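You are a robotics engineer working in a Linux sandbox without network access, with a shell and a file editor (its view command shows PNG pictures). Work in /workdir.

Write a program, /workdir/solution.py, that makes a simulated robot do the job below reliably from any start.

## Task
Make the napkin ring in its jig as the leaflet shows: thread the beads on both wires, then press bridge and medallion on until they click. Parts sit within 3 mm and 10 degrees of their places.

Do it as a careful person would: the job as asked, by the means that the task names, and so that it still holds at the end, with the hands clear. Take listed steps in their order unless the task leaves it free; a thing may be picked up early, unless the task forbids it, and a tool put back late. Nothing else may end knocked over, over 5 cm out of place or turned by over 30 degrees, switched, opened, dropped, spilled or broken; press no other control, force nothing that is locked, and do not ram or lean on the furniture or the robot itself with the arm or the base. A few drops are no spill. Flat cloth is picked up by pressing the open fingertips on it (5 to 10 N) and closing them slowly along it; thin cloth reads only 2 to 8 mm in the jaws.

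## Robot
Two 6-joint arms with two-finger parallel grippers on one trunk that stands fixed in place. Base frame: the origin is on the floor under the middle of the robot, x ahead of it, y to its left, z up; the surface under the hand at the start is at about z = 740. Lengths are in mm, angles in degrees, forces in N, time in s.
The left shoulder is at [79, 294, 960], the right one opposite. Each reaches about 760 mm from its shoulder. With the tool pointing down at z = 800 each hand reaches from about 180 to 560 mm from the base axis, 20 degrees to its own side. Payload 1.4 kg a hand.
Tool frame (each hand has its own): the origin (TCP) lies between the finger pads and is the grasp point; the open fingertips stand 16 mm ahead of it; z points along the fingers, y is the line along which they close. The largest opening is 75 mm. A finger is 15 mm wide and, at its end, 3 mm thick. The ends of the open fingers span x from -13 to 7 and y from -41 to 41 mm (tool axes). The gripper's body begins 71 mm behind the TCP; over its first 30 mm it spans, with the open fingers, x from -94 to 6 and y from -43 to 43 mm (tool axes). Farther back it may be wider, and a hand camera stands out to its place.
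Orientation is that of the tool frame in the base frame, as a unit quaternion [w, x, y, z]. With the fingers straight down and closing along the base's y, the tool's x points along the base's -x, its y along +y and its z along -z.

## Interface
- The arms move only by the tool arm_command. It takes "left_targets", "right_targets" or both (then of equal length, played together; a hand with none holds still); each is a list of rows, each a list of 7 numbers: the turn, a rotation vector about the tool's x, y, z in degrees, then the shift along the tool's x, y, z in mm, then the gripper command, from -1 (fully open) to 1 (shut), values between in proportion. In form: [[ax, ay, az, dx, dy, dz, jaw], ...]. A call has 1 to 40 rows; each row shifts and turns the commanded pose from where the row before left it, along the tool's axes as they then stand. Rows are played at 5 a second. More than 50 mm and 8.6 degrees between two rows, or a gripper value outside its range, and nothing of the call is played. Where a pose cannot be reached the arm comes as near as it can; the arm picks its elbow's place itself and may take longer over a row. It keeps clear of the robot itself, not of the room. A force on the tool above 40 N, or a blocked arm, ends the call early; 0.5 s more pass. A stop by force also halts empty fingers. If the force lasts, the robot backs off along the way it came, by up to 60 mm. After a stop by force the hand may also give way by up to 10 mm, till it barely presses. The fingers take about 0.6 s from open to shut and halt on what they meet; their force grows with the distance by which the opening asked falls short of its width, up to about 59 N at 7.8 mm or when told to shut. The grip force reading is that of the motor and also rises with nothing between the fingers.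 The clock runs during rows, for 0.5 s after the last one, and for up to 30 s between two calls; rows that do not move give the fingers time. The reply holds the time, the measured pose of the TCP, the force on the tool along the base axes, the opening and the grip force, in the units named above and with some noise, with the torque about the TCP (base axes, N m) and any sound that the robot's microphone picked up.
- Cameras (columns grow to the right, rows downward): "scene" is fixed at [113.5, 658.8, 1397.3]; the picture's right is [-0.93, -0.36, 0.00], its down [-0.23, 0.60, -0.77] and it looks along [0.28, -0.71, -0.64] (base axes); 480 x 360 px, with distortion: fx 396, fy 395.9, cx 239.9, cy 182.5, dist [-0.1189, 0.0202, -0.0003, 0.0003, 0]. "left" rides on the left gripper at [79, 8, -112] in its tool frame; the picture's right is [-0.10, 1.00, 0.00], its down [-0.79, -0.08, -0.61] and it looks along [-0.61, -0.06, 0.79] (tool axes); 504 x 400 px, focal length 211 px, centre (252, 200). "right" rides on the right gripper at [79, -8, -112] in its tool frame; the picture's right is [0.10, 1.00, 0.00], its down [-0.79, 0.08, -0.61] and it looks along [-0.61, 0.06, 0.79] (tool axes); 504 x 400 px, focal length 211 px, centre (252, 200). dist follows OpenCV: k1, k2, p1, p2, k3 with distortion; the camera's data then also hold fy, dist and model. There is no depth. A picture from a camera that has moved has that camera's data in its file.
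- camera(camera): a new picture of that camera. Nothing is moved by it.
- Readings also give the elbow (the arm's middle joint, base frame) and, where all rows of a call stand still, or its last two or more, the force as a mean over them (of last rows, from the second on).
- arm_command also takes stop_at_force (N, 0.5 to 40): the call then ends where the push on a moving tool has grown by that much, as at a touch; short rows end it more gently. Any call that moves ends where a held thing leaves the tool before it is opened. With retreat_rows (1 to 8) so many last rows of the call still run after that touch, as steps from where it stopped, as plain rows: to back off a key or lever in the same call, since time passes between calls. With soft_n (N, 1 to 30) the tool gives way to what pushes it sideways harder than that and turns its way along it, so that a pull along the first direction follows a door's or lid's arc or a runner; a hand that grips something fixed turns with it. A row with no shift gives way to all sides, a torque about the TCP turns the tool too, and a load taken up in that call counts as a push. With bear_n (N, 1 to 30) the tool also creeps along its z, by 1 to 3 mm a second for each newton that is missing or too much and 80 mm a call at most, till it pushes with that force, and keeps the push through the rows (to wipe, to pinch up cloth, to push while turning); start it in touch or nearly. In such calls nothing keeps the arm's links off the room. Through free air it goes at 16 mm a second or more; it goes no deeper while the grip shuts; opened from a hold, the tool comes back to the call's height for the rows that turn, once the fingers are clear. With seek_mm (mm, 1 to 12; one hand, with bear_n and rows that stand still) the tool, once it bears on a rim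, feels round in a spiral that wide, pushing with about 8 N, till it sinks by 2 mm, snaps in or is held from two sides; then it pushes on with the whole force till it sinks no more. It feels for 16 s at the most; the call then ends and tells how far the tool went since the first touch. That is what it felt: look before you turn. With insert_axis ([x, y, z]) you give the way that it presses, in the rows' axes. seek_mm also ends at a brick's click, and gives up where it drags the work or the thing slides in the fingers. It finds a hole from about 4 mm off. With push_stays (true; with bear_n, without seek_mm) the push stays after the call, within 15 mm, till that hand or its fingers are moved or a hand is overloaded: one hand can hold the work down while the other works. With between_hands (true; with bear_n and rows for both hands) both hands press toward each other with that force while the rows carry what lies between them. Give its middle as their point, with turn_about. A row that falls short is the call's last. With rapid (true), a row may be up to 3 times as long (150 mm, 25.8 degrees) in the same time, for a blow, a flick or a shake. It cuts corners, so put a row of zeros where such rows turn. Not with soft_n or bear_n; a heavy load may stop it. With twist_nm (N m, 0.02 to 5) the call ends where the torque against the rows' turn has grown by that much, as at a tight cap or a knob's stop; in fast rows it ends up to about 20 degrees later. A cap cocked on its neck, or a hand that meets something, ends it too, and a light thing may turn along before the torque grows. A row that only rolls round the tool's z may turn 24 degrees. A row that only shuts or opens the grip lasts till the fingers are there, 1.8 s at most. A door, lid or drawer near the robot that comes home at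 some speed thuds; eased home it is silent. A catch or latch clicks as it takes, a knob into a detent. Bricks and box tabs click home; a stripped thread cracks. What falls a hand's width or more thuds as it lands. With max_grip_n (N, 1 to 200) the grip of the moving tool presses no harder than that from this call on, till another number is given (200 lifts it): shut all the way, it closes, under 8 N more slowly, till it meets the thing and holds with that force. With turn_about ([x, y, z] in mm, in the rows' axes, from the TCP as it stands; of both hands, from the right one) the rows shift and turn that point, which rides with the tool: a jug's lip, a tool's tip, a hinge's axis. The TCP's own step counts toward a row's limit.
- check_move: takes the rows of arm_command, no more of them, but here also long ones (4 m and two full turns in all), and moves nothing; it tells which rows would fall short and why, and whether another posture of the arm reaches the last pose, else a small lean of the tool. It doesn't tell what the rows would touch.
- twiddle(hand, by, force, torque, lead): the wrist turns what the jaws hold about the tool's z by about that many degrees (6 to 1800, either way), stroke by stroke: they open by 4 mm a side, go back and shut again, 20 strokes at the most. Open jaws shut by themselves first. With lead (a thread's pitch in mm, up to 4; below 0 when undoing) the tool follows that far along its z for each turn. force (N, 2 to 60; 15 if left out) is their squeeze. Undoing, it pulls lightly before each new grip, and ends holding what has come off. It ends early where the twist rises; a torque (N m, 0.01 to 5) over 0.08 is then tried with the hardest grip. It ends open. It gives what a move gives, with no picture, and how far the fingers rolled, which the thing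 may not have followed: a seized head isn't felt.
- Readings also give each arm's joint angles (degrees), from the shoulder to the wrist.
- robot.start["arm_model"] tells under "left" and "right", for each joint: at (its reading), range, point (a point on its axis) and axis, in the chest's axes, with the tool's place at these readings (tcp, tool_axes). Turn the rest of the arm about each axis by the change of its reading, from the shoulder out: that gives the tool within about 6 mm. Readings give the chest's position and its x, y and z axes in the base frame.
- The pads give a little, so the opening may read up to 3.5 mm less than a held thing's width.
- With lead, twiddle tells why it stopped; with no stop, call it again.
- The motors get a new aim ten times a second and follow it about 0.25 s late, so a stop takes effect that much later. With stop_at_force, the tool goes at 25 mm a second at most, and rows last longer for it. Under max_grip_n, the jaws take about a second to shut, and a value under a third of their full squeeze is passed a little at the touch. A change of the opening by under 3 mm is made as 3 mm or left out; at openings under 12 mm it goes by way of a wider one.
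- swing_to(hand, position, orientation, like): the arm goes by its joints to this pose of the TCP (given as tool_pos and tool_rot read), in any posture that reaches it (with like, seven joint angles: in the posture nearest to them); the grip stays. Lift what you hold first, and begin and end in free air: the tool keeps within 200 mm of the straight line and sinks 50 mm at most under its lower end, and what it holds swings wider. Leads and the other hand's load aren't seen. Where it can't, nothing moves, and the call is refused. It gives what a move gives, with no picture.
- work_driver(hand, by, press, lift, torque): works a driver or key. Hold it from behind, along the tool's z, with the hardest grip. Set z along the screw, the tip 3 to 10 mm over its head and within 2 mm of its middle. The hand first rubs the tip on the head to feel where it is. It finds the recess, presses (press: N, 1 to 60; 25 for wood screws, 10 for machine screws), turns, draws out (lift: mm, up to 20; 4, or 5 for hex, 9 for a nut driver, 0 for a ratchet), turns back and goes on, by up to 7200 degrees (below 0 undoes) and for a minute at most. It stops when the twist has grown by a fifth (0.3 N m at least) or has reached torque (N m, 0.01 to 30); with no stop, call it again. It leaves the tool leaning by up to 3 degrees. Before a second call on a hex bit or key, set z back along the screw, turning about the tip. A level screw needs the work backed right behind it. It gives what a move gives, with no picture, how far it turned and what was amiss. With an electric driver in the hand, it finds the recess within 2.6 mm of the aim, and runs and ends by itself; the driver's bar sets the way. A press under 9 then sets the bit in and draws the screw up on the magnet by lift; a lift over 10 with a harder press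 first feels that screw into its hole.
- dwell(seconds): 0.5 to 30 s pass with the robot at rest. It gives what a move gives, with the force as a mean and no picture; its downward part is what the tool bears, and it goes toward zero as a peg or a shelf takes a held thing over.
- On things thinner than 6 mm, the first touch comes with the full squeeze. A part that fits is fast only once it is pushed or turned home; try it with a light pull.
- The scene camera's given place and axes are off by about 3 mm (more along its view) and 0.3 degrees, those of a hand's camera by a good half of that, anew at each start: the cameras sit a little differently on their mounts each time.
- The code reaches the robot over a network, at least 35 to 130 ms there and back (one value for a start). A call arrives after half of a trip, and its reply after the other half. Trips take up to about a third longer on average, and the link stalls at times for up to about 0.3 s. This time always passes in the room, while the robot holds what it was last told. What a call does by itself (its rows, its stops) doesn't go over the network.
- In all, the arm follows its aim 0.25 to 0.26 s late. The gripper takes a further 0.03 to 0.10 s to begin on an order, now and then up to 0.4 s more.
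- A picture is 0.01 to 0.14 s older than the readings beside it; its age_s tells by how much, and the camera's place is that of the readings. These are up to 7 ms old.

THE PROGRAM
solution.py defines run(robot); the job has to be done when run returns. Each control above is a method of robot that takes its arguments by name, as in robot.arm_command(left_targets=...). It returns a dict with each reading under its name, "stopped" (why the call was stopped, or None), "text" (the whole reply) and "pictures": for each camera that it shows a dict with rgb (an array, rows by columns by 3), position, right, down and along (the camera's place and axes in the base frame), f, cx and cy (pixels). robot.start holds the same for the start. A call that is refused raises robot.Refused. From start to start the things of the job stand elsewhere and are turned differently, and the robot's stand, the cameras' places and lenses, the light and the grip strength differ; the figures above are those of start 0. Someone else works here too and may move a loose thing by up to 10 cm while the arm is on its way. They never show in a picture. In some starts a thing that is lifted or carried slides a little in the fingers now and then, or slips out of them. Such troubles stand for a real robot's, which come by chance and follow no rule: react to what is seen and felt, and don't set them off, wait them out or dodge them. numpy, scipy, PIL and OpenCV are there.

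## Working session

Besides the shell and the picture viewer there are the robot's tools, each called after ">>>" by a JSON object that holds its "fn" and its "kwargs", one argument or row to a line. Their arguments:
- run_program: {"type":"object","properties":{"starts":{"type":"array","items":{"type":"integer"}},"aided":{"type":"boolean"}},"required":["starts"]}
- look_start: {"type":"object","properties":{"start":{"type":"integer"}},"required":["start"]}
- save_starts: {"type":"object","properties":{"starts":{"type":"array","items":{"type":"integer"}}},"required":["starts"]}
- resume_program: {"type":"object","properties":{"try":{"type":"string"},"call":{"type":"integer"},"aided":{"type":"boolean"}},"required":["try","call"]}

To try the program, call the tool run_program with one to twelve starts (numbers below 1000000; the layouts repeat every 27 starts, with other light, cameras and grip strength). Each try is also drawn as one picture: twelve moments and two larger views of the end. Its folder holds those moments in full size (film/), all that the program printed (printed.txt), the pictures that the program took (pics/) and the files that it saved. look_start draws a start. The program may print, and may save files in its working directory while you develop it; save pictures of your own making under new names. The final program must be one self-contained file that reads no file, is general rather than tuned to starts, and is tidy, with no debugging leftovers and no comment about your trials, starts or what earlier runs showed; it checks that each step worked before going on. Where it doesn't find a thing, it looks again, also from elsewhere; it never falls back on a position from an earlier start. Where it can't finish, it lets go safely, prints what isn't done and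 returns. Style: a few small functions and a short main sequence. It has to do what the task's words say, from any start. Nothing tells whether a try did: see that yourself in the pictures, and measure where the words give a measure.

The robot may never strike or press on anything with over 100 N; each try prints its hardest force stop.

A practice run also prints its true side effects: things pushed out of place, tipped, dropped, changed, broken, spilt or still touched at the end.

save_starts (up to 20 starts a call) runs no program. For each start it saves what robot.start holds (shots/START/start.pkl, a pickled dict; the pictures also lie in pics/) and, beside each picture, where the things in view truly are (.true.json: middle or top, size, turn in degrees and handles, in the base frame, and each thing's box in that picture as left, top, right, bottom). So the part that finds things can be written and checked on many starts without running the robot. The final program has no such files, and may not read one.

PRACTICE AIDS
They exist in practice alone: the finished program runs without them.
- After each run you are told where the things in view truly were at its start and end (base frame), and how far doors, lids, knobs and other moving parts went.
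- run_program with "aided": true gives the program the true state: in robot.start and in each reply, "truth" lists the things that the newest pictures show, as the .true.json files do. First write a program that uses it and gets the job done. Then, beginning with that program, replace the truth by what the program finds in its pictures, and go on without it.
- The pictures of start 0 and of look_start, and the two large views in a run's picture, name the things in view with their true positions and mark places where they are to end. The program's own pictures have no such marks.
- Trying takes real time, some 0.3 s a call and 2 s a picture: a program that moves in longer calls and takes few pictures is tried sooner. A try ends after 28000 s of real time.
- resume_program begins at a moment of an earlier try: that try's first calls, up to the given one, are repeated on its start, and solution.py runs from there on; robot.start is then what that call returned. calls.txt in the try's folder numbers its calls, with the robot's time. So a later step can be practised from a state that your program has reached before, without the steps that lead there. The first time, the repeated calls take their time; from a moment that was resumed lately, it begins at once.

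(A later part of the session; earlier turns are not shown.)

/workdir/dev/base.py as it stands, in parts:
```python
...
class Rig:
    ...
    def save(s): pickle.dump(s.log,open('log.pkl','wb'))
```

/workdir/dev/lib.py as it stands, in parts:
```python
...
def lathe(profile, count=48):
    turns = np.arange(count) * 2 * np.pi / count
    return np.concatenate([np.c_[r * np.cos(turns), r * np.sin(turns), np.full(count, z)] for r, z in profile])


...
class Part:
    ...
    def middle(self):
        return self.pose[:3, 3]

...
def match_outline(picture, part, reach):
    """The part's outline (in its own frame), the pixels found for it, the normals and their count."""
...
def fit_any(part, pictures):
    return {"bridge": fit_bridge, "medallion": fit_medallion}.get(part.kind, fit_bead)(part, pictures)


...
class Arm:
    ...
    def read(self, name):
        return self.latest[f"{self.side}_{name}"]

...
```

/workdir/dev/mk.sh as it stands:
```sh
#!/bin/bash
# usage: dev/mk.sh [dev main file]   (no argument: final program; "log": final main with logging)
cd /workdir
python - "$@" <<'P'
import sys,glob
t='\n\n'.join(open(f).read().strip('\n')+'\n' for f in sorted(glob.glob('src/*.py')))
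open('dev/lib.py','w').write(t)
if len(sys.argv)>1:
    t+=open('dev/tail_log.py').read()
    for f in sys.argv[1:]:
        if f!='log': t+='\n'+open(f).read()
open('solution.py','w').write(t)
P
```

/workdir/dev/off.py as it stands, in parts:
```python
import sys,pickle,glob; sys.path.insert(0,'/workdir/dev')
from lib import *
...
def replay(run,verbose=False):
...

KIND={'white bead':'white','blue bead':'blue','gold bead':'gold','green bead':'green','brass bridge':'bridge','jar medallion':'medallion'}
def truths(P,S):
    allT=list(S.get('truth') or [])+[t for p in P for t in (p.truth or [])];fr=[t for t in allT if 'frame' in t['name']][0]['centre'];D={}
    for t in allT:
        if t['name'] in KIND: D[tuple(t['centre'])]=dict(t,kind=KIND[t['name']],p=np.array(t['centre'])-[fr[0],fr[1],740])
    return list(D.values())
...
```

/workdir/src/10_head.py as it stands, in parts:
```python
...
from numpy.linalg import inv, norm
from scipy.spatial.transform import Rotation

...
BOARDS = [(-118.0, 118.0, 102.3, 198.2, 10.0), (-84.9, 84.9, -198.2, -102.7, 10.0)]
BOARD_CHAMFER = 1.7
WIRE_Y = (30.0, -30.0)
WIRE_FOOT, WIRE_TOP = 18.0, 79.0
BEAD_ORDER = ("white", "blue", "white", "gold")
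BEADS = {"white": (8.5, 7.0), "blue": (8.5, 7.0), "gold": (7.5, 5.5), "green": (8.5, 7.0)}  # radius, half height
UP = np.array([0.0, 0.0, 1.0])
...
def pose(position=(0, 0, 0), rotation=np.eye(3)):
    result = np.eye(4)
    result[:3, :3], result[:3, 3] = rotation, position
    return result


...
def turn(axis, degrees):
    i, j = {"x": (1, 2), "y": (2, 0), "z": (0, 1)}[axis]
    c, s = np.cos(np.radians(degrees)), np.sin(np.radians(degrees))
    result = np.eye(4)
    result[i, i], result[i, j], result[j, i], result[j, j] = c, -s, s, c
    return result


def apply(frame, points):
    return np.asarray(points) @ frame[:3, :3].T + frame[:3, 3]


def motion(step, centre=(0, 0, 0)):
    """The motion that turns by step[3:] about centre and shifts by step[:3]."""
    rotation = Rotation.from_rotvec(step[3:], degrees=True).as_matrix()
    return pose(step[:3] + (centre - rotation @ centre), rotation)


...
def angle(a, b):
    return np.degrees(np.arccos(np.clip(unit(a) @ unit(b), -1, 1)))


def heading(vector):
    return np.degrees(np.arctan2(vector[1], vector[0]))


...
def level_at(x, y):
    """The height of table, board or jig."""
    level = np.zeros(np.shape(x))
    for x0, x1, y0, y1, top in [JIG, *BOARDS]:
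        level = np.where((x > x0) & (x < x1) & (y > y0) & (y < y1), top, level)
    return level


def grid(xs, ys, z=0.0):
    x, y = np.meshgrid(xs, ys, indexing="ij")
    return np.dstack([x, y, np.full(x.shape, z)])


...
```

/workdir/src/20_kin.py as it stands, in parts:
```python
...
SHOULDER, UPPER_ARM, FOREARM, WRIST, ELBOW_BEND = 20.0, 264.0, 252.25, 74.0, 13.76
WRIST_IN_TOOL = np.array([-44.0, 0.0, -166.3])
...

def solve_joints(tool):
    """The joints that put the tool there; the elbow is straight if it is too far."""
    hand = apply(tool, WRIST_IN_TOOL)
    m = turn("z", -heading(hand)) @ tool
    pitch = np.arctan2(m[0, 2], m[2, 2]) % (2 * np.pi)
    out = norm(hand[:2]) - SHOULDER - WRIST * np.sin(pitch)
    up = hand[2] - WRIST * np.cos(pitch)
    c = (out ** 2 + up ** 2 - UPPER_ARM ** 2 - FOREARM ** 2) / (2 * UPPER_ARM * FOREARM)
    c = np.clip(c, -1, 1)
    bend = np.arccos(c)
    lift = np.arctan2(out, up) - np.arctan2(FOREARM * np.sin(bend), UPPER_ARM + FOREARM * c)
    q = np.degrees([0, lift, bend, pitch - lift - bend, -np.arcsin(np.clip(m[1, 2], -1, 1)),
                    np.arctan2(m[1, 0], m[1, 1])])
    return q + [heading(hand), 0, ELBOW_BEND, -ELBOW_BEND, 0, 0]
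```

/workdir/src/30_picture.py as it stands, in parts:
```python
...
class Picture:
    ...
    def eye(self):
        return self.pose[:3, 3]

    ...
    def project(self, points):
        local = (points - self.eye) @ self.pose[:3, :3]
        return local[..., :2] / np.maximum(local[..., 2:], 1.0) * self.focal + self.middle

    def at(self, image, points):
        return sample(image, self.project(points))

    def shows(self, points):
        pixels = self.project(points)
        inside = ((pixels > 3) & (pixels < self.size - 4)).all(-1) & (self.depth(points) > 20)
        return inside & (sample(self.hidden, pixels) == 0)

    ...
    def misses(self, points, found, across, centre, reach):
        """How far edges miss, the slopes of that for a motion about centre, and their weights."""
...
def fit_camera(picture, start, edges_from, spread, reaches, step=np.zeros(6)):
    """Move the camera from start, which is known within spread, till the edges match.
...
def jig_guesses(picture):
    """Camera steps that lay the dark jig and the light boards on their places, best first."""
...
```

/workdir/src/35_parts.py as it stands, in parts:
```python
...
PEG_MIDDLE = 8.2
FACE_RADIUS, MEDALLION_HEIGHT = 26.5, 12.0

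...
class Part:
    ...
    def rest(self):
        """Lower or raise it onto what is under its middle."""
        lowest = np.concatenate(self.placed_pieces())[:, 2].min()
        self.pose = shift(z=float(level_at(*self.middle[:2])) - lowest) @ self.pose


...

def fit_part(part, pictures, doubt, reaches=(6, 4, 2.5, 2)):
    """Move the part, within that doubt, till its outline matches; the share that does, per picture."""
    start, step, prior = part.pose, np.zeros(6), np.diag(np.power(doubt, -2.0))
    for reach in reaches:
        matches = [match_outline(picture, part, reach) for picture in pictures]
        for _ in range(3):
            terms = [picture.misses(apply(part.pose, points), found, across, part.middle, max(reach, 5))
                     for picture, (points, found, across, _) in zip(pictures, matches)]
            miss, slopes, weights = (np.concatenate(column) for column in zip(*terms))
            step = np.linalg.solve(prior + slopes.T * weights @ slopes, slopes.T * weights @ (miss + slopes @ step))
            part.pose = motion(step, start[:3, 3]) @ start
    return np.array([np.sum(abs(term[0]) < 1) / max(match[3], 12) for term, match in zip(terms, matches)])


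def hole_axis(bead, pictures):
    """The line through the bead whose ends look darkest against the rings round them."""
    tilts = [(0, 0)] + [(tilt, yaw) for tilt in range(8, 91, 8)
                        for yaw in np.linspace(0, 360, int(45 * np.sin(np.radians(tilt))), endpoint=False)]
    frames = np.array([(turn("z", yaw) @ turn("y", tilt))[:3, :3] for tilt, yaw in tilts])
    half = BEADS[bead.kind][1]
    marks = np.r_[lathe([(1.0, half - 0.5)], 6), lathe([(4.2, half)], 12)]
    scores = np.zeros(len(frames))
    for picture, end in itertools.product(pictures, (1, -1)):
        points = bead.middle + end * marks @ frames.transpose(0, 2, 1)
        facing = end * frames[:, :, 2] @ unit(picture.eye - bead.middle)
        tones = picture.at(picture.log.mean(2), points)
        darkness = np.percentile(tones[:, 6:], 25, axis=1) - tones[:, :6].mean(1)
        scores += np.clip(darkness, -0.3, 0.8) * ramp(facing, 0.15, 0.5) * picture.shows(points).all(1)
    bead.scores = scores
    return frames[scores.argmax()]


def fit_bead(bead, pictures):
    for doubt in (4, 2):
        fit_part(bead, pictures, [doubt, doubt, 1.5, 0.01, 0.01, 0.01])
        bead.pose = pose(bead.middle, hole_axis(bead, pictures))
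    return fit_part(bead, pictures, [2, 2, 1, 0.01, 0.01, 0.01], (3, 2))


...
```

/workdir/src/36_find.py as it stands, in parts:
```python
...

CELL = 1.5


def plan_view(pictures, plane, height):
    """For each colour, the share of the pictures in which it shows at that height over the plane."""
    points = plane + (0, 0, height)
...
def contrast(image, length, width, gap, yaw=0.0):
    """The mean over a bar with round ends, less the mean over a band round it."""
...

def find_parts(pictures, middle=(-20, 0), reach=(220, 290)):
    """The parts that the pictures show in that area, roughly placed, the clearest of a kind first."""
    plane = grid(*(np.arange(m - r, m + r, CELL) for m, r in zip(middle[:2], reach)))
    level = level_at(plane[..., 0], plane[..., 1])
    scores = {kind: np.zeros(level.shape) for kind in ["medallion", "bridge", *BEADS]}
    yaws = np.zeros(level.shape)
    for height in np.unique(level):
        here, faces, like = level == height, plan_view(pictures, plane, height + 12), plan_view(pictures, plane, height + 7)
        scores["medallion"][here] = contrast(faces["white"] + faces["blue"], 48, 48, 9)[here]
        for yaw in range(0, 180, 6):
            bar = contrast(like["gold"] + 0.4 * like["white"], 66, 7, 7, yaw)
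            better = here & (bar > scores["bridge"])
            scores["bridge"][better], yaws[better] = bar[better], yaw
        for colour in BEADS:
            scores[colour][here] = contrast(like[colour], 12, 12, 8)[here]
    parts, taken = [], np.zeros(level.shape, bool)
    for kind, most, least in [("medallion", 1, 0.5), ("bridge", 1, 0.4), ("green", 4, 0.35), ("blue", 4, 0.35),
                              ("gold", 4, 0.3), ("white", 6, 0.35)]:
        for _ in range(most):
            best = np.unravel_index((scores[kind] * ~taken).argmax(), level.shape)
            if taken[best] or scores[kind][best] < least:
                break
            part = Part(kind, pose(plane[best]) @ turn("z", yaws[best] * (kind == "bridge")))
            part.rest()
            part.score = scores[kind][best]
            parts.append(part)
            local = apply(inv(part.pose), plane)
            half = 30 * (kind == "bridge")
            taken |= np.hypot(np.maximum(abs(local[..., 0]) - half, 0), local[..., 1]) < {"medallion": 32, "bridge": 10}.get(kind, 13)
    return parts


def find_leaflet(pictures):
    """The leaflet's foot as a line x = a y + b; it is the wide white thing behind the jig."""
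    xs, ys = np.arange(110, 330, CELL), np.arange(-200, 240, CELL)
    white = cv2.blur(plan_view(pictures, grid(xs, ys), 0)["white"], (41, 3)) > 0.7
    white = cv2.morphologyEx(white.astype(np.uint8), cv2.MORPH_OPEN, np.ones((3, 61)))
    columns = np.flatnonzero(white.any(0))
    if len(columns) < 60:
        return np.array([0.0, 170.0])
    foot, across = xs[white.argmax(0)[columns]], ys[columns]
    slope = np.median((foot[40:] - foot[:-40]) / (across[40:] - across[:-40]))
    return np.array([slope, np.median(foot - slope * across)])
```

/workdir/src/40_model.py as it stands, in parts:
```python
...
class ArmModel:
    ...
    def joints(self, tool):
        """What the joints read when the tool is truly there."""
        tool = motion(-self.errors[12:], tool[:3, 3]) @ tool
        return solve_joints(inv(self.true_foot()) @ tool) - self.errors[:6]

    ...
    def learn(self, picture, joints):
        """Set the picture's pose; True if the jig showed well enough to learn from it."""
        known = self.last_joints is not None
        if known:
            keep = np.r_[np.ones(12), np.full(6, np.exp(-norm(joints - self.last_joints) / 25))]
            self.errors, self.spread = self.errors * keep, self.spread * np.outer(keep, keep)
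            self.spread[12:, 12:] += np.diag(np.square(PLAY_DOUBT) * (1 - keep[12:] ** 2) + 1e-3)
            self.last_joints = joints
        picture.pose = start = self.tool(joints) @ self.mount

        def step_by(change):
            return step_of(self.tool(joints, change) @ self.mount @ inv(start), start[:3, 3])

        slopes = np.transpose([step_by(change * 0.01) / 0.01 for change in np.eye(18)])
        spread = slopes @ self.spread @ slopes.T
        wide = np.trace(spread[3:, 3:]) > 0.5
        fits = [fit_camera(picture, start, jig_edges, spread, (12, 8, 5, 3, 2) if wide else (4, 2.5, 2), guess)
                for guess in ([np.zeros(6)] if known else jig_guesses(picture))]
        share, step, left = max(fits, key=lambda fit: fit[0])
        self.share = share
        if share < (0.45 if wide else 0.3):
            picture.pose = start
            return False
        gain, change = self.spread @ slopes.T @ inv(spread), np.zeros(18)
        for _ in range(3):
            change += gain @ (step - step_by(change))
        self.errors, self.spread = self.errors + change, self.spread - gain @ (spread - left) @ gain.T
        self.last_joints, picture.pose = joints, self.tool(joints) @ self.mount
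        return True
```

View /workdir/v/a.png

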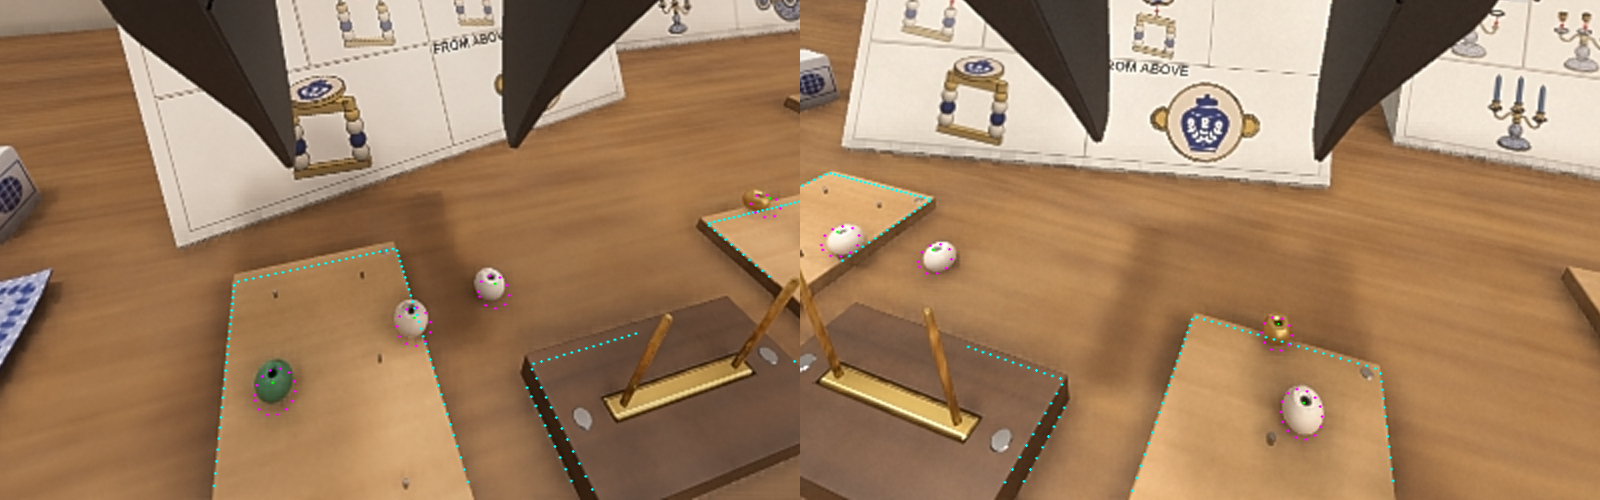

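```bash
cd /workdir && python - <<'E'
s=open('src/40_model.py').read()
a=s.index("        wide = np.trace");b=s.index("        share, step, left = max")
s=s[:a]+'''        guesses = [np.zeros(6)] if known else jig_guesses(picture)
        fits = [fit_camera(picture, start, jig_edges, spread, reaches, guess)
                for guess in guesses for reaches in ((14, 10, 7, 5, 3, 2), (5, 3, 2))]
'''+s[b:]
s=s.replace("if share < (0.45 if wide else 0.3):","if share < 0.55:")
open('src/40_model.py','w').write(s)
s=open('src/36_find.py').read()
s=s.replace("def find_parts(pictures, middle","def find_parts(pictures, leaflet, middle")
s=s.replace("parts, taken = [], np.zeros(level.shape, bool)","parts, taken = [], plane[..., 0] > np.polyval(leaflet, plane[..., 1]) - 14")
s=s.replace("local[..., 1]) < {\"medallion\": 32, \"bridge\": 10}.get(kind, 13)","local[..., 1]) < {\"medallion\": 32, \"bridge\": 10}.get(kind, 14.5)")
open('src/36_find.py','w').write(s)
E
dev/mk.sh; cat > dev/t_parts.py <<'E'
import sys,time; sys.path.insert(0,'/workdir/dev')
from off import *
for run in sorted(glob.glob('runs/008_*')):
    P,M,S=replay(run);T=truths(P,S);lf=find_leaflet(P);F=find_parts(P,lf);print(run,len(T),len(F),lf,np.array([p.share for p in P]));o=[]
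    for f in F:
        t=min(T,key=lambda t:norm(t['p'][:2]-f.middle[:2]));d=norm(t['p'][:2]-f.middle[:2])
        if t['kind']!=f.kind or d>8: print('   FALSE',f.kind,f.middle,'%.2f'%f.score,t['kind'],round(d));continue
        if f.kind=='green': continue
        V=sorted([p for p in P if p.shows(f.middle[None]).all()],key=lambda p:norm(p.eye-f.middle))[:4];sh=fit_any(f,V)
        c=apply(f.pose,{'bridge':(0,0,3),'medallion':(0,0,-6)}.get(f.kind,(0,0,0)));tl=angle(f.pose[:3,2],UP)
        if f.kind in BEADS and tl<10 and t['tilt']<5: o.append('%s%s'%(f.kind[0],np.round(c-t['p'],1)))
        else: print('   ',f.kind,'%.2f'%f.score,c-t['p'],sh,'tilt %.0f/%d yaw %.0f/%d'%(tl,t['tilt'],heading(f.pose[:,0]),t['yaw']),np.array(getattr(f,'tries',getattr(f,'match',0))))
    print('   ',' '.join(o).replace('  ',' '))
E
python dev/t_parts.py
```

```text
runs/008_start1 12 15 [ -0.23 211.25] [0.95 0.97 0.9  0.93 0.97 1.   0.94 0.93]
    medallion 0.89 [-0.13 -0.15 -0.43] [0.06 0.59 0.98 0.86] tilt 2/0 yaw -78/-167 0.6607280541126602
    bridge 0.81 [-0.12  0.28 -0.68] [0.9  0.94 0.62 0.58] tilt 89/90 yaw 5/-176 [0.43 0.8  0.7 ]
    gold 0.89 [ 0.94 -0.08 -0.26] [0.84 0.58 0.87 0.58] tilt 16/0 yaw 150/108 0
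   FALSE gold [  93.  -156.5    5.5] 0.41 gold 14
   FALSE white [-235.5  218.5    7. ] 0.43 bridge 190
   FALSE white [ -3.  -51.5  23. ] 0.38 blue 85
    b[-0.5 0.2 -0.1] b[ 0.8 -0.4 -0.6] g[-0.5 -0.4 1. ] w[-1. -0.3 0.3] w[-0.1 -0.1 -0.5] w[ 0.1 -0.2 -0.1] w[ 0.1 -0.7 -0.6]
runs/008_start10 12 14 [  0.03 173.8 ] [0.92 0.93 0.82 0.86 0.95 0.98 0.89 0.89]
    medallion 0.86 [-0.13  0.1   0.14] [0.84 0.97 0.62 0.56] tilt 6/7 yaw -76/-166 0.6302932798484353
    bridge 0.94 [-0.61  0.15 -0.33] [0.84 0.78 0.89 0.8 ] tilt 90/90 yaw 30/31 [1.18 0.68 0.8 ]
    gold 0.79 [-1.53 -0.45  0.86] [0.72 0.71 0.54 0.5 ] tilt 16/0 yaw 0/158 0
   FALSE white [ -3.  -51.5  23. ] 0.46 white 83
   FALSE white [-229.5  254.5    7. ] 0.43 green 222
    b[-0.2 -0.4 0.2] b[-0. -0.5 0.3] g[-0.2 0.1 -0.1] w[-0.2 -0.1 0.3] w[-0.1 0.1 -0. ] w[-0.6 -0.3 2. ] w[-0.1 -0.6 1.9]
runs/008_start12 12 13 [ -0.15 185.  ] [1.   1.   0.95 0.96 0.97 0.98 0.93 0.86]
    medallion 0.92 [-0.35 -0.93 -0.29] [0.29 0.69 0.27 0.89] tilt 4/0 yaw 20/-70 0.6464728892723961
    bridge 0.78 [ 0.39 -0.66  0.98] [0.89 0.8  0.84 0.83] tilt 89/90 yaw 162/-18 [0.7  0.86 0.75]
    blue 0.85 [-0.05  0.41  0.25] [1.   1.   1.   0.83] tilt 16/0 yaw -120/-107 0
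   FALSE white [-3. 52. 23.] 0.37 gold 69
    b[-0.4 0.  0.6] g[0.3 0.6 1.2] g[-0.4 0.1 1.5] w[ 0. -0.3 -0.2] w[-0.8 -0.  0.9] w[ 0.1 1. -0.3] w[-0.6 0.8 -0.1]
runs/008_start13 12 14 [ -0.15 195.61] [0.98 0.99 0.91 0.95 0.95 1.   0.93 0.95]
    medallion 0.84 [ 0.04  0.77 -0.3 ] [0.   0.76 0.91] tilt 4/0 yaw -6/-96 0.6125887467176236
    bridge 0.90 [-0.66  0.12  0.02] [0.62 0.93 0.81] tilt 3/0 yaw 78/77 [0.77 0.34 0.79]
    gold 0.92 [-0.3   0.27 -0.46] [0.8  0.74 0.75 0.65] tilt 56/112 yaw -58/139 0
   FALSE white [-231.  277.    7.] 0.43 medallion 175
   FALSE white [-3. 52. 23.] 0.41 white 70
    b[-0.1 0.  0.4] b[ 0.9 -1.3 -2. ] g[0.2 0.1 0.7] w[-0.2 0.2 0.2] w[-1. -0.5 0.2] w[-0.6 0.2 0.1] w[-0.3 -0.4 0.2]
runs/008_start2 12 14 [  0.05 215.47] [0.99 1.   0.91 0.96 0.98 1.   0.96 0.94]
    medallion 0.81 [-0.36 -0.3  -0.43] [1.   0.96 0.96 1.  ] tilt 3/0 yaw -166/104 0.5454328997516655
    bridge 0.90 [-0.18  0.42 -0.4 ] [0.74 0.88 0.71 0.72] tilt 88/90 yaw 26/27 [0.94 0.38 0.73]
    gold 0.79 [ 0.95  0.   -1.84] [1.   0.5  0.62 0.67] tilt 56/127 yaw 68/-120 0
   FALSE white [-229.5  266.5    7. ] 0.43 white 195
   FALSE white [ -3.  -51.5  23. ] 0.42 medallion 88
    b[-0.5 -0.  1.4] b[-0.4 0.4 -0.2] g[-1.2 -1.  1.3] w[-0.6 0.2 0.9] w[-0.6 -0.  1.4] w[-0.5 0.6 1. ] w[-1. -0.7 0.7]
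runs/008_start22 12 14 [ -0.07 180.09] [0.98 1.   0.97 0.96 0.94 0.99 0.8  0.95]
    medallion 0.88 [ 0.3  -0.2   0.43] [0.2  0.46 0.2  0.67] tilt 4/0 yaw -153/116 0.6385820803153238
    bridge 0.68 [-0.49 -0.52  1.08] [0.89 0.79 0.78] tilt 94/90 yaw 52/-128 [0.46 1.08 0.79]
    white 0.97 [-0.4   0.3   0.07] [1. 1. 1. 1.] tilt 16/0 yaw 150/-94 0
   FALSE white [-240.  277.    7.] 0.51 bridge 227
   FALSE white [-3. 52. 23.] 0.43 white 75
    b[-0.3 0.2 -0.2] b[ 0.4 -0.8 0.4] g[ 0.3 -0.1 1.4] g[-0.1 -0.2 0.9] w[0.5 0.3 0.3] w[-0.2 0.3 0.4] w[-0.5 0.2 1. ]
runs/008_start25 12 14 [ -0.07 191.68] [1.   1.   0.88 0.99 0.99 1.   0.97 0.93]
    medallion 0.83 [ 1.38 -0.66 -1.03] [0.66 0.68 0.91 0.87] tilt 2/0 yaw 6/-85 0.5066157489331711
    bridge 0.58 [-0.74  0.03  0.38] [0.9  0.86 0.82 0.89] tilt 90/90 yaw 122/122 [1.   0.5  0.75]
   FALSE white [ 166.5 -192.5    7. ] 0.59 medallion 31
   FALSE white [-228.  220.    7.] 0.46 gold 198
    b[ 0.1 -0.2 -0.1] b[ 0.2 -0.4 0.3] g[ 0.4 -0.1 0.8] g[ 0. -0.2 0.9] w[ 0.2 -0. -0.1] w[-0.5 0.3 0.7] w[-0.4 -0.4 -0.4] w[ 0.2 -0.7 -0.2]
runs/008_start26 12 15 [ -0.15 207.09] [0.98 0.98 0.95 0.95 0.97 0.95 0.9  0.93]
    medallion 0.89 [-0.33 -0.11 -0.33] [0.79 0.98 0.78 1.  ] tilt 4/0 yaw 49/-44 0.6692614654219441
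    bridge 0.90 [ 0.75 -0.83 -1.2 ] [0.9  0.76 0.7 ] tilt 89/90 yaw 110/-70 [0.25 0.91 0.8 ]
   FALSE gold [ -55.5 -212.     5.5] 0.41 bridge 41
   FALSE white [-232.5  277.     7. ] 0.42 green 238
   FALSE white [ -3.  -51.5  23. ] 0.40 blue 60
    b[-0.2 -0.4 0. ] b[-0.3 0.1 0.4] g[ 0.6 0.3 -1.5] g[ 0.2 -0.6 1.2] w[-0.2 0.4 0.2] w[ 0.3 -0.4 0.2] w[-0.6 0.1 1.1] w[-0.3 0.1 0.2]
runs/008_start3 12 15 [  0.07 195.65] [0.94 1.   0.92 0.92 0.96 0.99 0.91 0.94]
    bridge 0.73 [-0.19  0.41 -0.09] [0.73 0.85 0.89 0.68] tilt 91/90 yaw 49/48 [1.1  0.33 0.72]
    blue 0.93 [-0.08  0.14  0.09] [0.86 0.92 1.   1.  ] tilt 64/116 yaw 81/-167 0
   FALSE gold [  78.  -194.    15.5] 0.53 medallion 12
   FALSE gold [  79.5 -179.    15.5] 0.40 medallion 15
    white 0.96 [-0.24  0.05  0.09] [1. 1. 1. 1.] tilt 16/0 yaw 180/32 0
   FALSE white [ 103.5 -203.     7. ] 0.63 medallion 19
   FALSE white [ 106.5 -179.     7. ] 0.56 medallion 21
    b[-0.7 -0.1 -0.1] g[ 0. -0.1 0.6] g[0.4 0.1 1. ] w[-0.6 0.3 0. ] w[-0.2 0.4 0.1] w[-0.2 0.6 -0.1]
```

```bash
cd /workdir && cat > /tmp/a.py <<'E'
import sys,time; sys.path.insert(0,'/workdir/dev')
from off import *
ims=[]
for run in ['runs/008_start22','runs/008_start1','runs/008_start3']:
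    P,M,S=replay(run);t=[t for t in truths(P,S) if t['kind']=='medallion'][0]
    f=Part('medallion',pose(t['p']+[0,0,6]));V=sorted([p for p in P if p.shows(f.middle[None]).all()],key=lambda p:norm(p.eye-f.middle))[:4];print(fit_any(f,V),f.pose[:3,2],f.middle-t['p'])
    row=[]
    for p in V:
        z=5;im=cv2.resize(p.raw,None,fx=z,fy=z,interpolation=cv2.INTER_CUBIC)
        pts,found,ac,n=match_outline(p,f,3)
        for a in found: cv2.circle(im,tuple(np.round((a+.5)*z-.5).astype(int)),2,(255,0,0),-1)
        for a in p.project(apply(f.pose,lathe([(26.5,0)]))): cv2.circle(im,tuple(np.round((a+.5)*z-.5).astype(int)),1,(0,255,0),-1)
        row.append(cv2.getRectSubPix(im,(390,330),tuple(p.project(f.middle)*z))[::-1,::-1])
    ims.append(np.hstack(row+[row[0]*0]*(4-len(row))))
Image.fromarray(np.vstack(ims)).save('v/a.png')
E
python /tmp/a.py
```

```text
[0.33 0.   0.66 0.41] [0.07 0.04 1.  ] [ 0.04 -0.31  6.19]
[0.29 0.33 0.5  0.77] [-0.04  0.04  1.  ] [-0.3   0.55  7.02]
[0.85 1.   0.87 1.  ] [ 0.56 -0.    0.83] [3.92 0.73 4.05]
```

View /workdir/v/a.png

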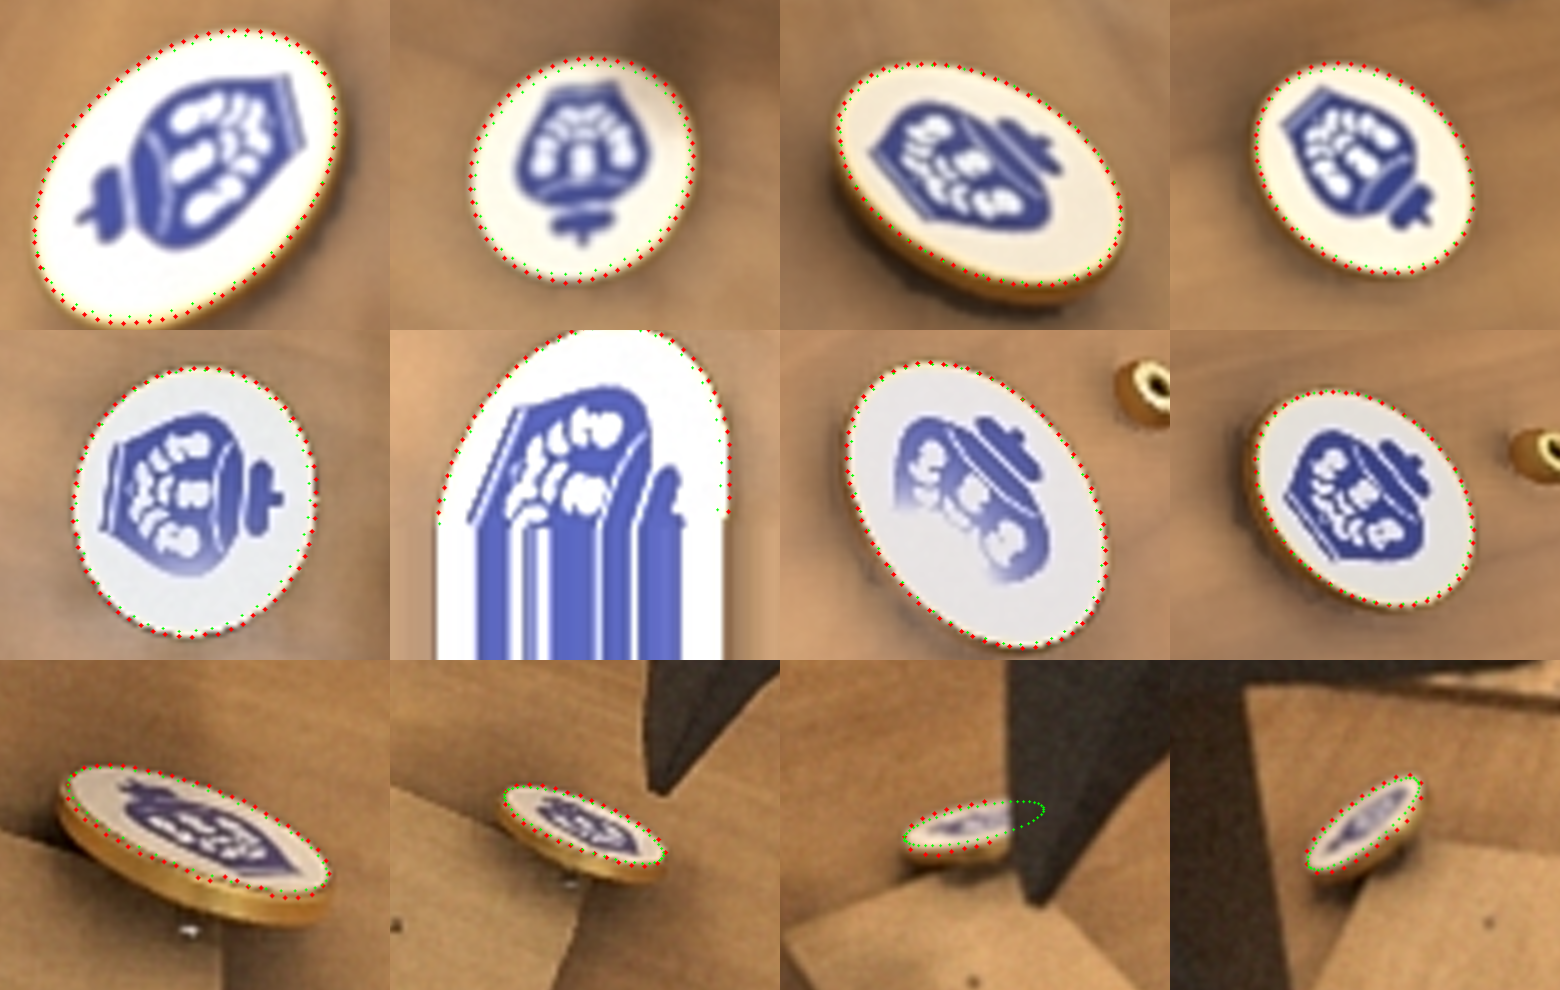

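```bash
cd /workdir && python - <<'E'
s=open('src/35_parts.py').read()
s=s.replace("FACE_RADIUS, MEDALLION_HEIGHT = 26.5, 12.0","FACE_RADIUS, MEDALLION_HEIGHT = 27.2, 12.0")
a=s.index("def fit_part(");b=s.index("def hole_axis")
s=s[:a]+'''def fit_part(part, pictures, doubt, reaches=(6, 4, 2.5, 2)):
    """Move the part, within that doubt, till its outline matches; the share that does, per picture.

    Blur swells or shrinks an outline, so each picture has an unknown for that as well.
    """
    start, step = part.pose, np.zeros(6 + len(pictures))
    doubt = np.diag(np.square(doubt)) if np.ndim(doubt) == 1 else doubt
    prior = block_diag(inv(doubt), 4 * np.eye(len(pictures)))
    for reach in reaches:
        matches = [match_outline(picture, part, reach) for picture in pictures]
        swells = np.repeat(np.eye(len(pictures)), [len(match[0]) for match in matches], axis=0)
        for _ in range(3):
            terms = [picture.misses(apply(part.pose, points), found - across * swell, across, part.middle, max(reach, 5))
                     for picture, swell, (points, found, across, _) in zip(pictures, step[6:], matches)]
            miss, slopes, weights = (np.concatenate(column) for column in zip(*terms))
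            slopes = np.c_[slopes, swells]
            step = np.linalg.solve(prior + slopes.T * weights @ slopes, slopes.T * weights @ (miss + slopes @ step))
            part.pose = motion(step[:6], start[:3, 3]) @ start
    return np.array([np.sum(abs(term[0]) < 1) / max(match[3], 12) for term, match in zip(terms, matches)])


'''+s[b:]
s=s.replace('''    return fit_part(bead, pictures, [2, 2, 1, 0.01, 0.01, 0.01], (3, 2))''','''    if angle(bead.pose[:3, 2], UP) < 28:
        bead.pose = pose(bead.middle)
    bead.rest()
    return fit_part(bead, pictures, [2, 2, 0.3, 0.01, 0.01, 0.01], (3, 2))''')
open('src/35_parts.py','w').write(s)

s=open('src/10_head.py').read()
s=s.replace("from scipy.spatial","from scipy.linalg import block_diag\nfrom scipy.spatial")
s=s.replace("BOARD_CHAMFER = 1.7\n",'''BOARD_CHAMFER = 1.7
STUDS = ([(x - 1.5, x + 1.5, y - 1.5, y + 1.5, 16.0) for x in (-96, -48, 0, 48, 96) for y in (126, 174)]
         + [(-68.0, -42.0, y - 4.0, y + 4.0, 16.0) for y in (-132, -168)] + [(28.0, 34.0, -143.0, -137.0, 16.0)])
TABLE_FRONT = -222.0
''')
open('src/10_head.py','w').write(s)

s=open('src/36_find.py').read()
a=s.index("def find_parts(");b=s.index("def find_leaflet")
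s=s[:a]+'''def score_maps(pictures, plane, level):
    """How much each place looks like each kind of part, and the yaw of a bridge there."""
    scores, yaws = {kind: np.zeros(level.shape) for kind in SEARCH}, np.zeros(level.shape)
    for height in np.unique(level):
        here, like = level == height, plan_view(pictures, plane, height + 7)
        for lift in (12, 19):
            face = plan_view(pictures, plane, height + lift)
            disc = contrast(face["white"] + face["blue"] + 0.7 * face["gold"], 44, 44, 13)
            scores["medallion"] = np.maximum(scores["medallion"], disc * here)
        for yaw in range(0, 180, 6):
            bar = contrast(like["gold"] + 0.4 * like["white"], 66, 7, 7, yaw)
            better = here & (bar > scores["bridge"])
            scores["bridge"][better], yaws[better] = bar[better], yaw
        for colour in BEADS:
            scores[colour][here] = contrast(like[colour], 12, 12, 8)[here]
    return scores, yaws


def find_parts(pictures, leaflet, middle=(-10, 0), reach=(220, 290)):
    """The parts that the pictures show in that area, roughly placed, the clearest of a kind first."""
    plane = grid(*(np.arange(m - r, m + r, CELL) for m, r in zip(middle, reach)))
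    x, y = plane[..., 0], plane[..., 1]
    level = level_at(x, y)
    scores, yaws = score_maps(pictures, plane, level)
    parts, taken = [], (x < TABLE_FRONT) | (x > np.polyval(leaflet, y) - 12)
    for kind, (most, least, radius) in SEARCH.items():
        for _ in range(most):
            best = np.unravel_index((scores[kind] * ~taken).argmax(), level.shape)
            if taken[best] or scores[kind][best] < least:
                break
            part = Part(kind, pose(plane[best]) @ turn("z", yaws[best] * (kind == "bridge")))
            part.rest()
            part.score = scores[kind][best]
            parts.append(part)
            along, across, _ = np.moveaxis(apply(inv(part.pose), plane), 2, 0)
            away = np.hypot(np.maximum(abs(along) - 30 * (kind == "bridge"), 0), across)
            taken |= away < radius + 10 * (level != level[best])
    return parts


'''+s[b:]
s=s.replace("CELL = 1.5\n",'''CELL = 1.5
SEARCH = {  # how many at most, the least score, the room that one takes
    "medallion": (1, 0.42, 33), "bridge": (1, 0.42, 11), "green": (2, 0.4, 14),
    "blue": (3, 0.45, 14), "gold": (3, 0.35, 13), "white": (5, 0.58, 14)}
''')
open('src/36_find.py','w').write(s)

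s=open('src/20_kin.py').read()
a=s.index("def solve_joints")
s=s[:a]+'''def solve_joints(tool):
    """The joints that put the tool, or each of many, there; the elbow is straight if it is too far."""
    axes = tool[..., :3, :3]
    x, y, z = np.moveaxis(tool[..., :3, 3] + axes @ WRIST_IN_TOOL, -1, 0)
    swing = np.arctan2(y, x)
    c, s = np.cos(swing)[..., None], np.sin(swing)[..., None]
    ahead, aside = c * axes[..., 0, :] + s * axes[..., 1, :], c * axes[..., 1, :] - s * axes[..., 0, :]
    pitch = np.arctan2(ahead[..., 2], axes[..., 2, 2]) % (2 * np.pi)
    out, up = np.hypot(x, y) - SHOULDER - WRIST * np.sin(pitch), z - WRIST * np.cos(pitch)
    bend = np.arccos(np.clip((out ** 2 + up ** 2 - UPPER_ARM ** 2 - FOREARM ** 2) / (2 * UPPER_ARM * FOREARM), -1, 1))
    lift = np.arctan2(out, up) - np.arctan2(FOREARM * np.sin(bend), UPPER_ARM + FOREARM * np.cos(bend))
    joints = np.stack([swing, lift, bend, pitch - lift - bend, -np.arcsin(np.clip(aside[..., 2], -1, 1)),
                       np.arctan2(aside[..., 0], aside[..., 1])], -1)
    return np.degrees(joints) + [0, 0, ELBOW_BEND, -ELBOW_BEND, 0, 0]
'''
open('src/20_kin.py','w').write(s)

s=open('src/40_model.py').read()
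s=s.replace('''        """What the joints read when the tool is truly there."""
        tool = motion(-self.errors[12:], tool[:3, 3]) @ tool
''','''        """What the joints read when the tool, or each of many, is truly there."""
        tool, play = tool.copy(), motion(-self.errors[12:])
        tool[..., :3, :3] = play[:3, :3] @ tool[..., :3, :3]
        tool[..., :3, 3] += play[:3, 3]
''')
open('src/40_model.py','w').write(s)
E
dev/mk.sh; python dev/t_parts.py | grep -v '^    [bgw]\['; cat > /tmp/a.py <<'E'
import sys,time; sys.path.insert(0,'/workdir/dev')
from off import *
ims=[]
for run in ['runs/008_start22','runs/008_start13','runs/008_start26']:
    P,M,S=replay(run);pl=grid(np.arange(125,-125,-.5),np.r_[np.arange(205,95,-.5),np.arange(-95,-205,-.5)],10.)
    st=[np.where((p.shows(pl)&(norm(pl-p.eye,axis=2)<330))[...,None],p.at(p.rgb,pl),np.nan) for p in P];im=np.nan_to_num(np.nanmean(st,0)).astype(np.uint8).copy()
    for x0,x1,y0,y1,t in STUDS:
        f=lambda x,y:(int((205-y)*2 if y>0 else 220+(-95-y)*2),int((125-x)*2));cv2.rectangle(im,f(x0-1,y0-1),f(x1+1,y1+1),(0,255,255))
    ims.append(im)
Image.fromarray(np.hstack(ims)).save('v/a.png')
E
python /tmp/a.py 2>/dev/null
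```

```text
runs/008_start1 12 12 [ -0.23 211.25] [0.95 0.97 0.9  0.93 0.97 1.   0.94 0.93]
    medallion 0.89 [-0.3  -0.14 -0.14] [1. 1. 1. 1.] tilt 2/0 yaw -77/-167 0.6639145226696699
    bridge 0.81 [-0.42  0.05 -1.72] [0.91 0.91 0.73 0.65] tilt 90/90 yaw 4/-176 [0.43 0.83 0.73]
runs/008_start10 12 12 [  0.03 173.8 ] [0.92 0.93 0.82 0.86 0.95 0.98 0.89 0.89]
    medallion 0.85 [ 0.89 -0.06 -0.95] [0.88 1.   0.88 0.9 ] tilt 5/7 yaw -76/-166 0.6048580660534463
    bridge 0.94 [-0.54  0.12 -0.13] [0.81 0.83 0.87 0.87] tilt 90/90 yaw 30/31 [1.06 0.69 0.8 ]
runs/008_start12 12 12 [ -0.15 185.  ] [1.   1.   0.95 0.96 0.97 0.98 0.93 0.86]
    medallion 0.92 [-0.28 -0.65 -0.31] [1. 1. 1. 1.] tilt 1/0 yaw 20/-70 0.6435502986970574
    bridge 0.78 [-0.56 -0.27  0.7 ] [0.9  0.75 0.73 0.71] tilt 90/90 yaw 162/-18 [0.67 0.9  0.74]
runs/008_start13 12 12 [ -0.15 195.61] [0.98 0.99 0.91 0.95 0.95 1.   0.93 0.95]
    medallion 0.84 [-0.26  0.37 -0.3 ] [1. 1. 1.] tilt 2/0 yaw -6/-96 0.601255981546434
    bridge 0.90 [-0.5   0.14  0.24] [0.71 0.95 0.84] tilt 3/0 yaw 78/77 [0.73 0.54 0.83]
    gold 0.92 [-1.18 -0.08  0.35] [0.9  1.   0.75 0.53] tilt 56/112 yaw -58/139 0
runs/008_start2 12 12 [  0.05 215.47] [0.99 1.   0.91 0.96 0.98 1.   0.96 0.94]
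    medallion 0.81 [-0.11 -0.26 -0.67] [1.   0.96 1.   1.  ] tilt 2/0 yaw -165/104 0.5529584467697423
    bridge 0.90 [ 0.49  0.57 -0.81] [0.83 0.81 0.91 0.7 ] tilt 89/90 yaw 27/27 [0.99 0.43 0.72]
    gold 0.78 [-0.29 -0.16  0.46] [1.   0.88 0.85 0.93] tilt 56/127 yaw 68/-120 0
runs/008_start22 12 12 [ -0.07 180.09] [0.98 1.   0.97 0.96 0.94 0.99 0.8  0.95]
    medallion 0.87 [-0.12 -0.42  0.12] [1. 1. 1. 1.] tilt 1/0 yaw -154/116 0.6421174663401232
    bridge 0.68 [-0.59 -0.68  1.39] [0.95 0.77 0.72] tilt 91/90 yaw 52/-128 [0.45 1.09 0.8 ]
runs/008_start25 12 13 [ -0.07 191.68] [1.   1.   0.88 0.99 0.99 1.   0.97 0.93]
    medallion 0.81 [ 0.92 -0.8  -0.96] [0.94 1.   1.   1.  ] tilt 2/0 yaw 4/-85 0.5582138640307116
    bridge 0.59 [-0.97  0.37  0.01] [0.9  0.91 0.77 0.76] tilt 90/90 yaw 122/122 [0.98 0.47 0.73]
   FALSE white [ 164.5 -195.5    7. ] 0.59 medallion 31
runs/008_start26 12 12 [ -0.15 207.09] [0.98 0.98 0.95 0.95 0.97 0.95 0.9  0.93]
    medallion 0.88 [-0.22 -0.38 -0.58] [0.94 1.   0.94 1.  ] tilt 1/0 yaw 47/-44 0.6342736368224032
    bridge 0.90 [ 0.73 -0.79 -1.22] [0.92 0.79 0.68] tilt 89/90 yaw 110/-70 [0.27 0.91 0.8 ]
runs/008_start3 12 14 [  0.07 195.65] [0.94 1.   0.92 0.92 0.96 0.99 0.91 0.94]
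   FALSE medallion [202.  245.5  12. ] 0.56 green 170
    bridge 0.74 [-0.82 -0.62 -0.21] [0.7  0.78 0.91 0.77] tilt 91/90 yaw 48/48 [0.92 0.3  0.7 ]
    blue 0.93 [-0.06  0.29  0.09] [1.   0.96 1.   1.  ] tilt 56/116 yaw 68/-167 0
   FALSE gold [  77.5 -194.    15.5] 0.52 medallion 12
   FALSE white [ 103. -203.    7.] 0.63 medallion 19
```

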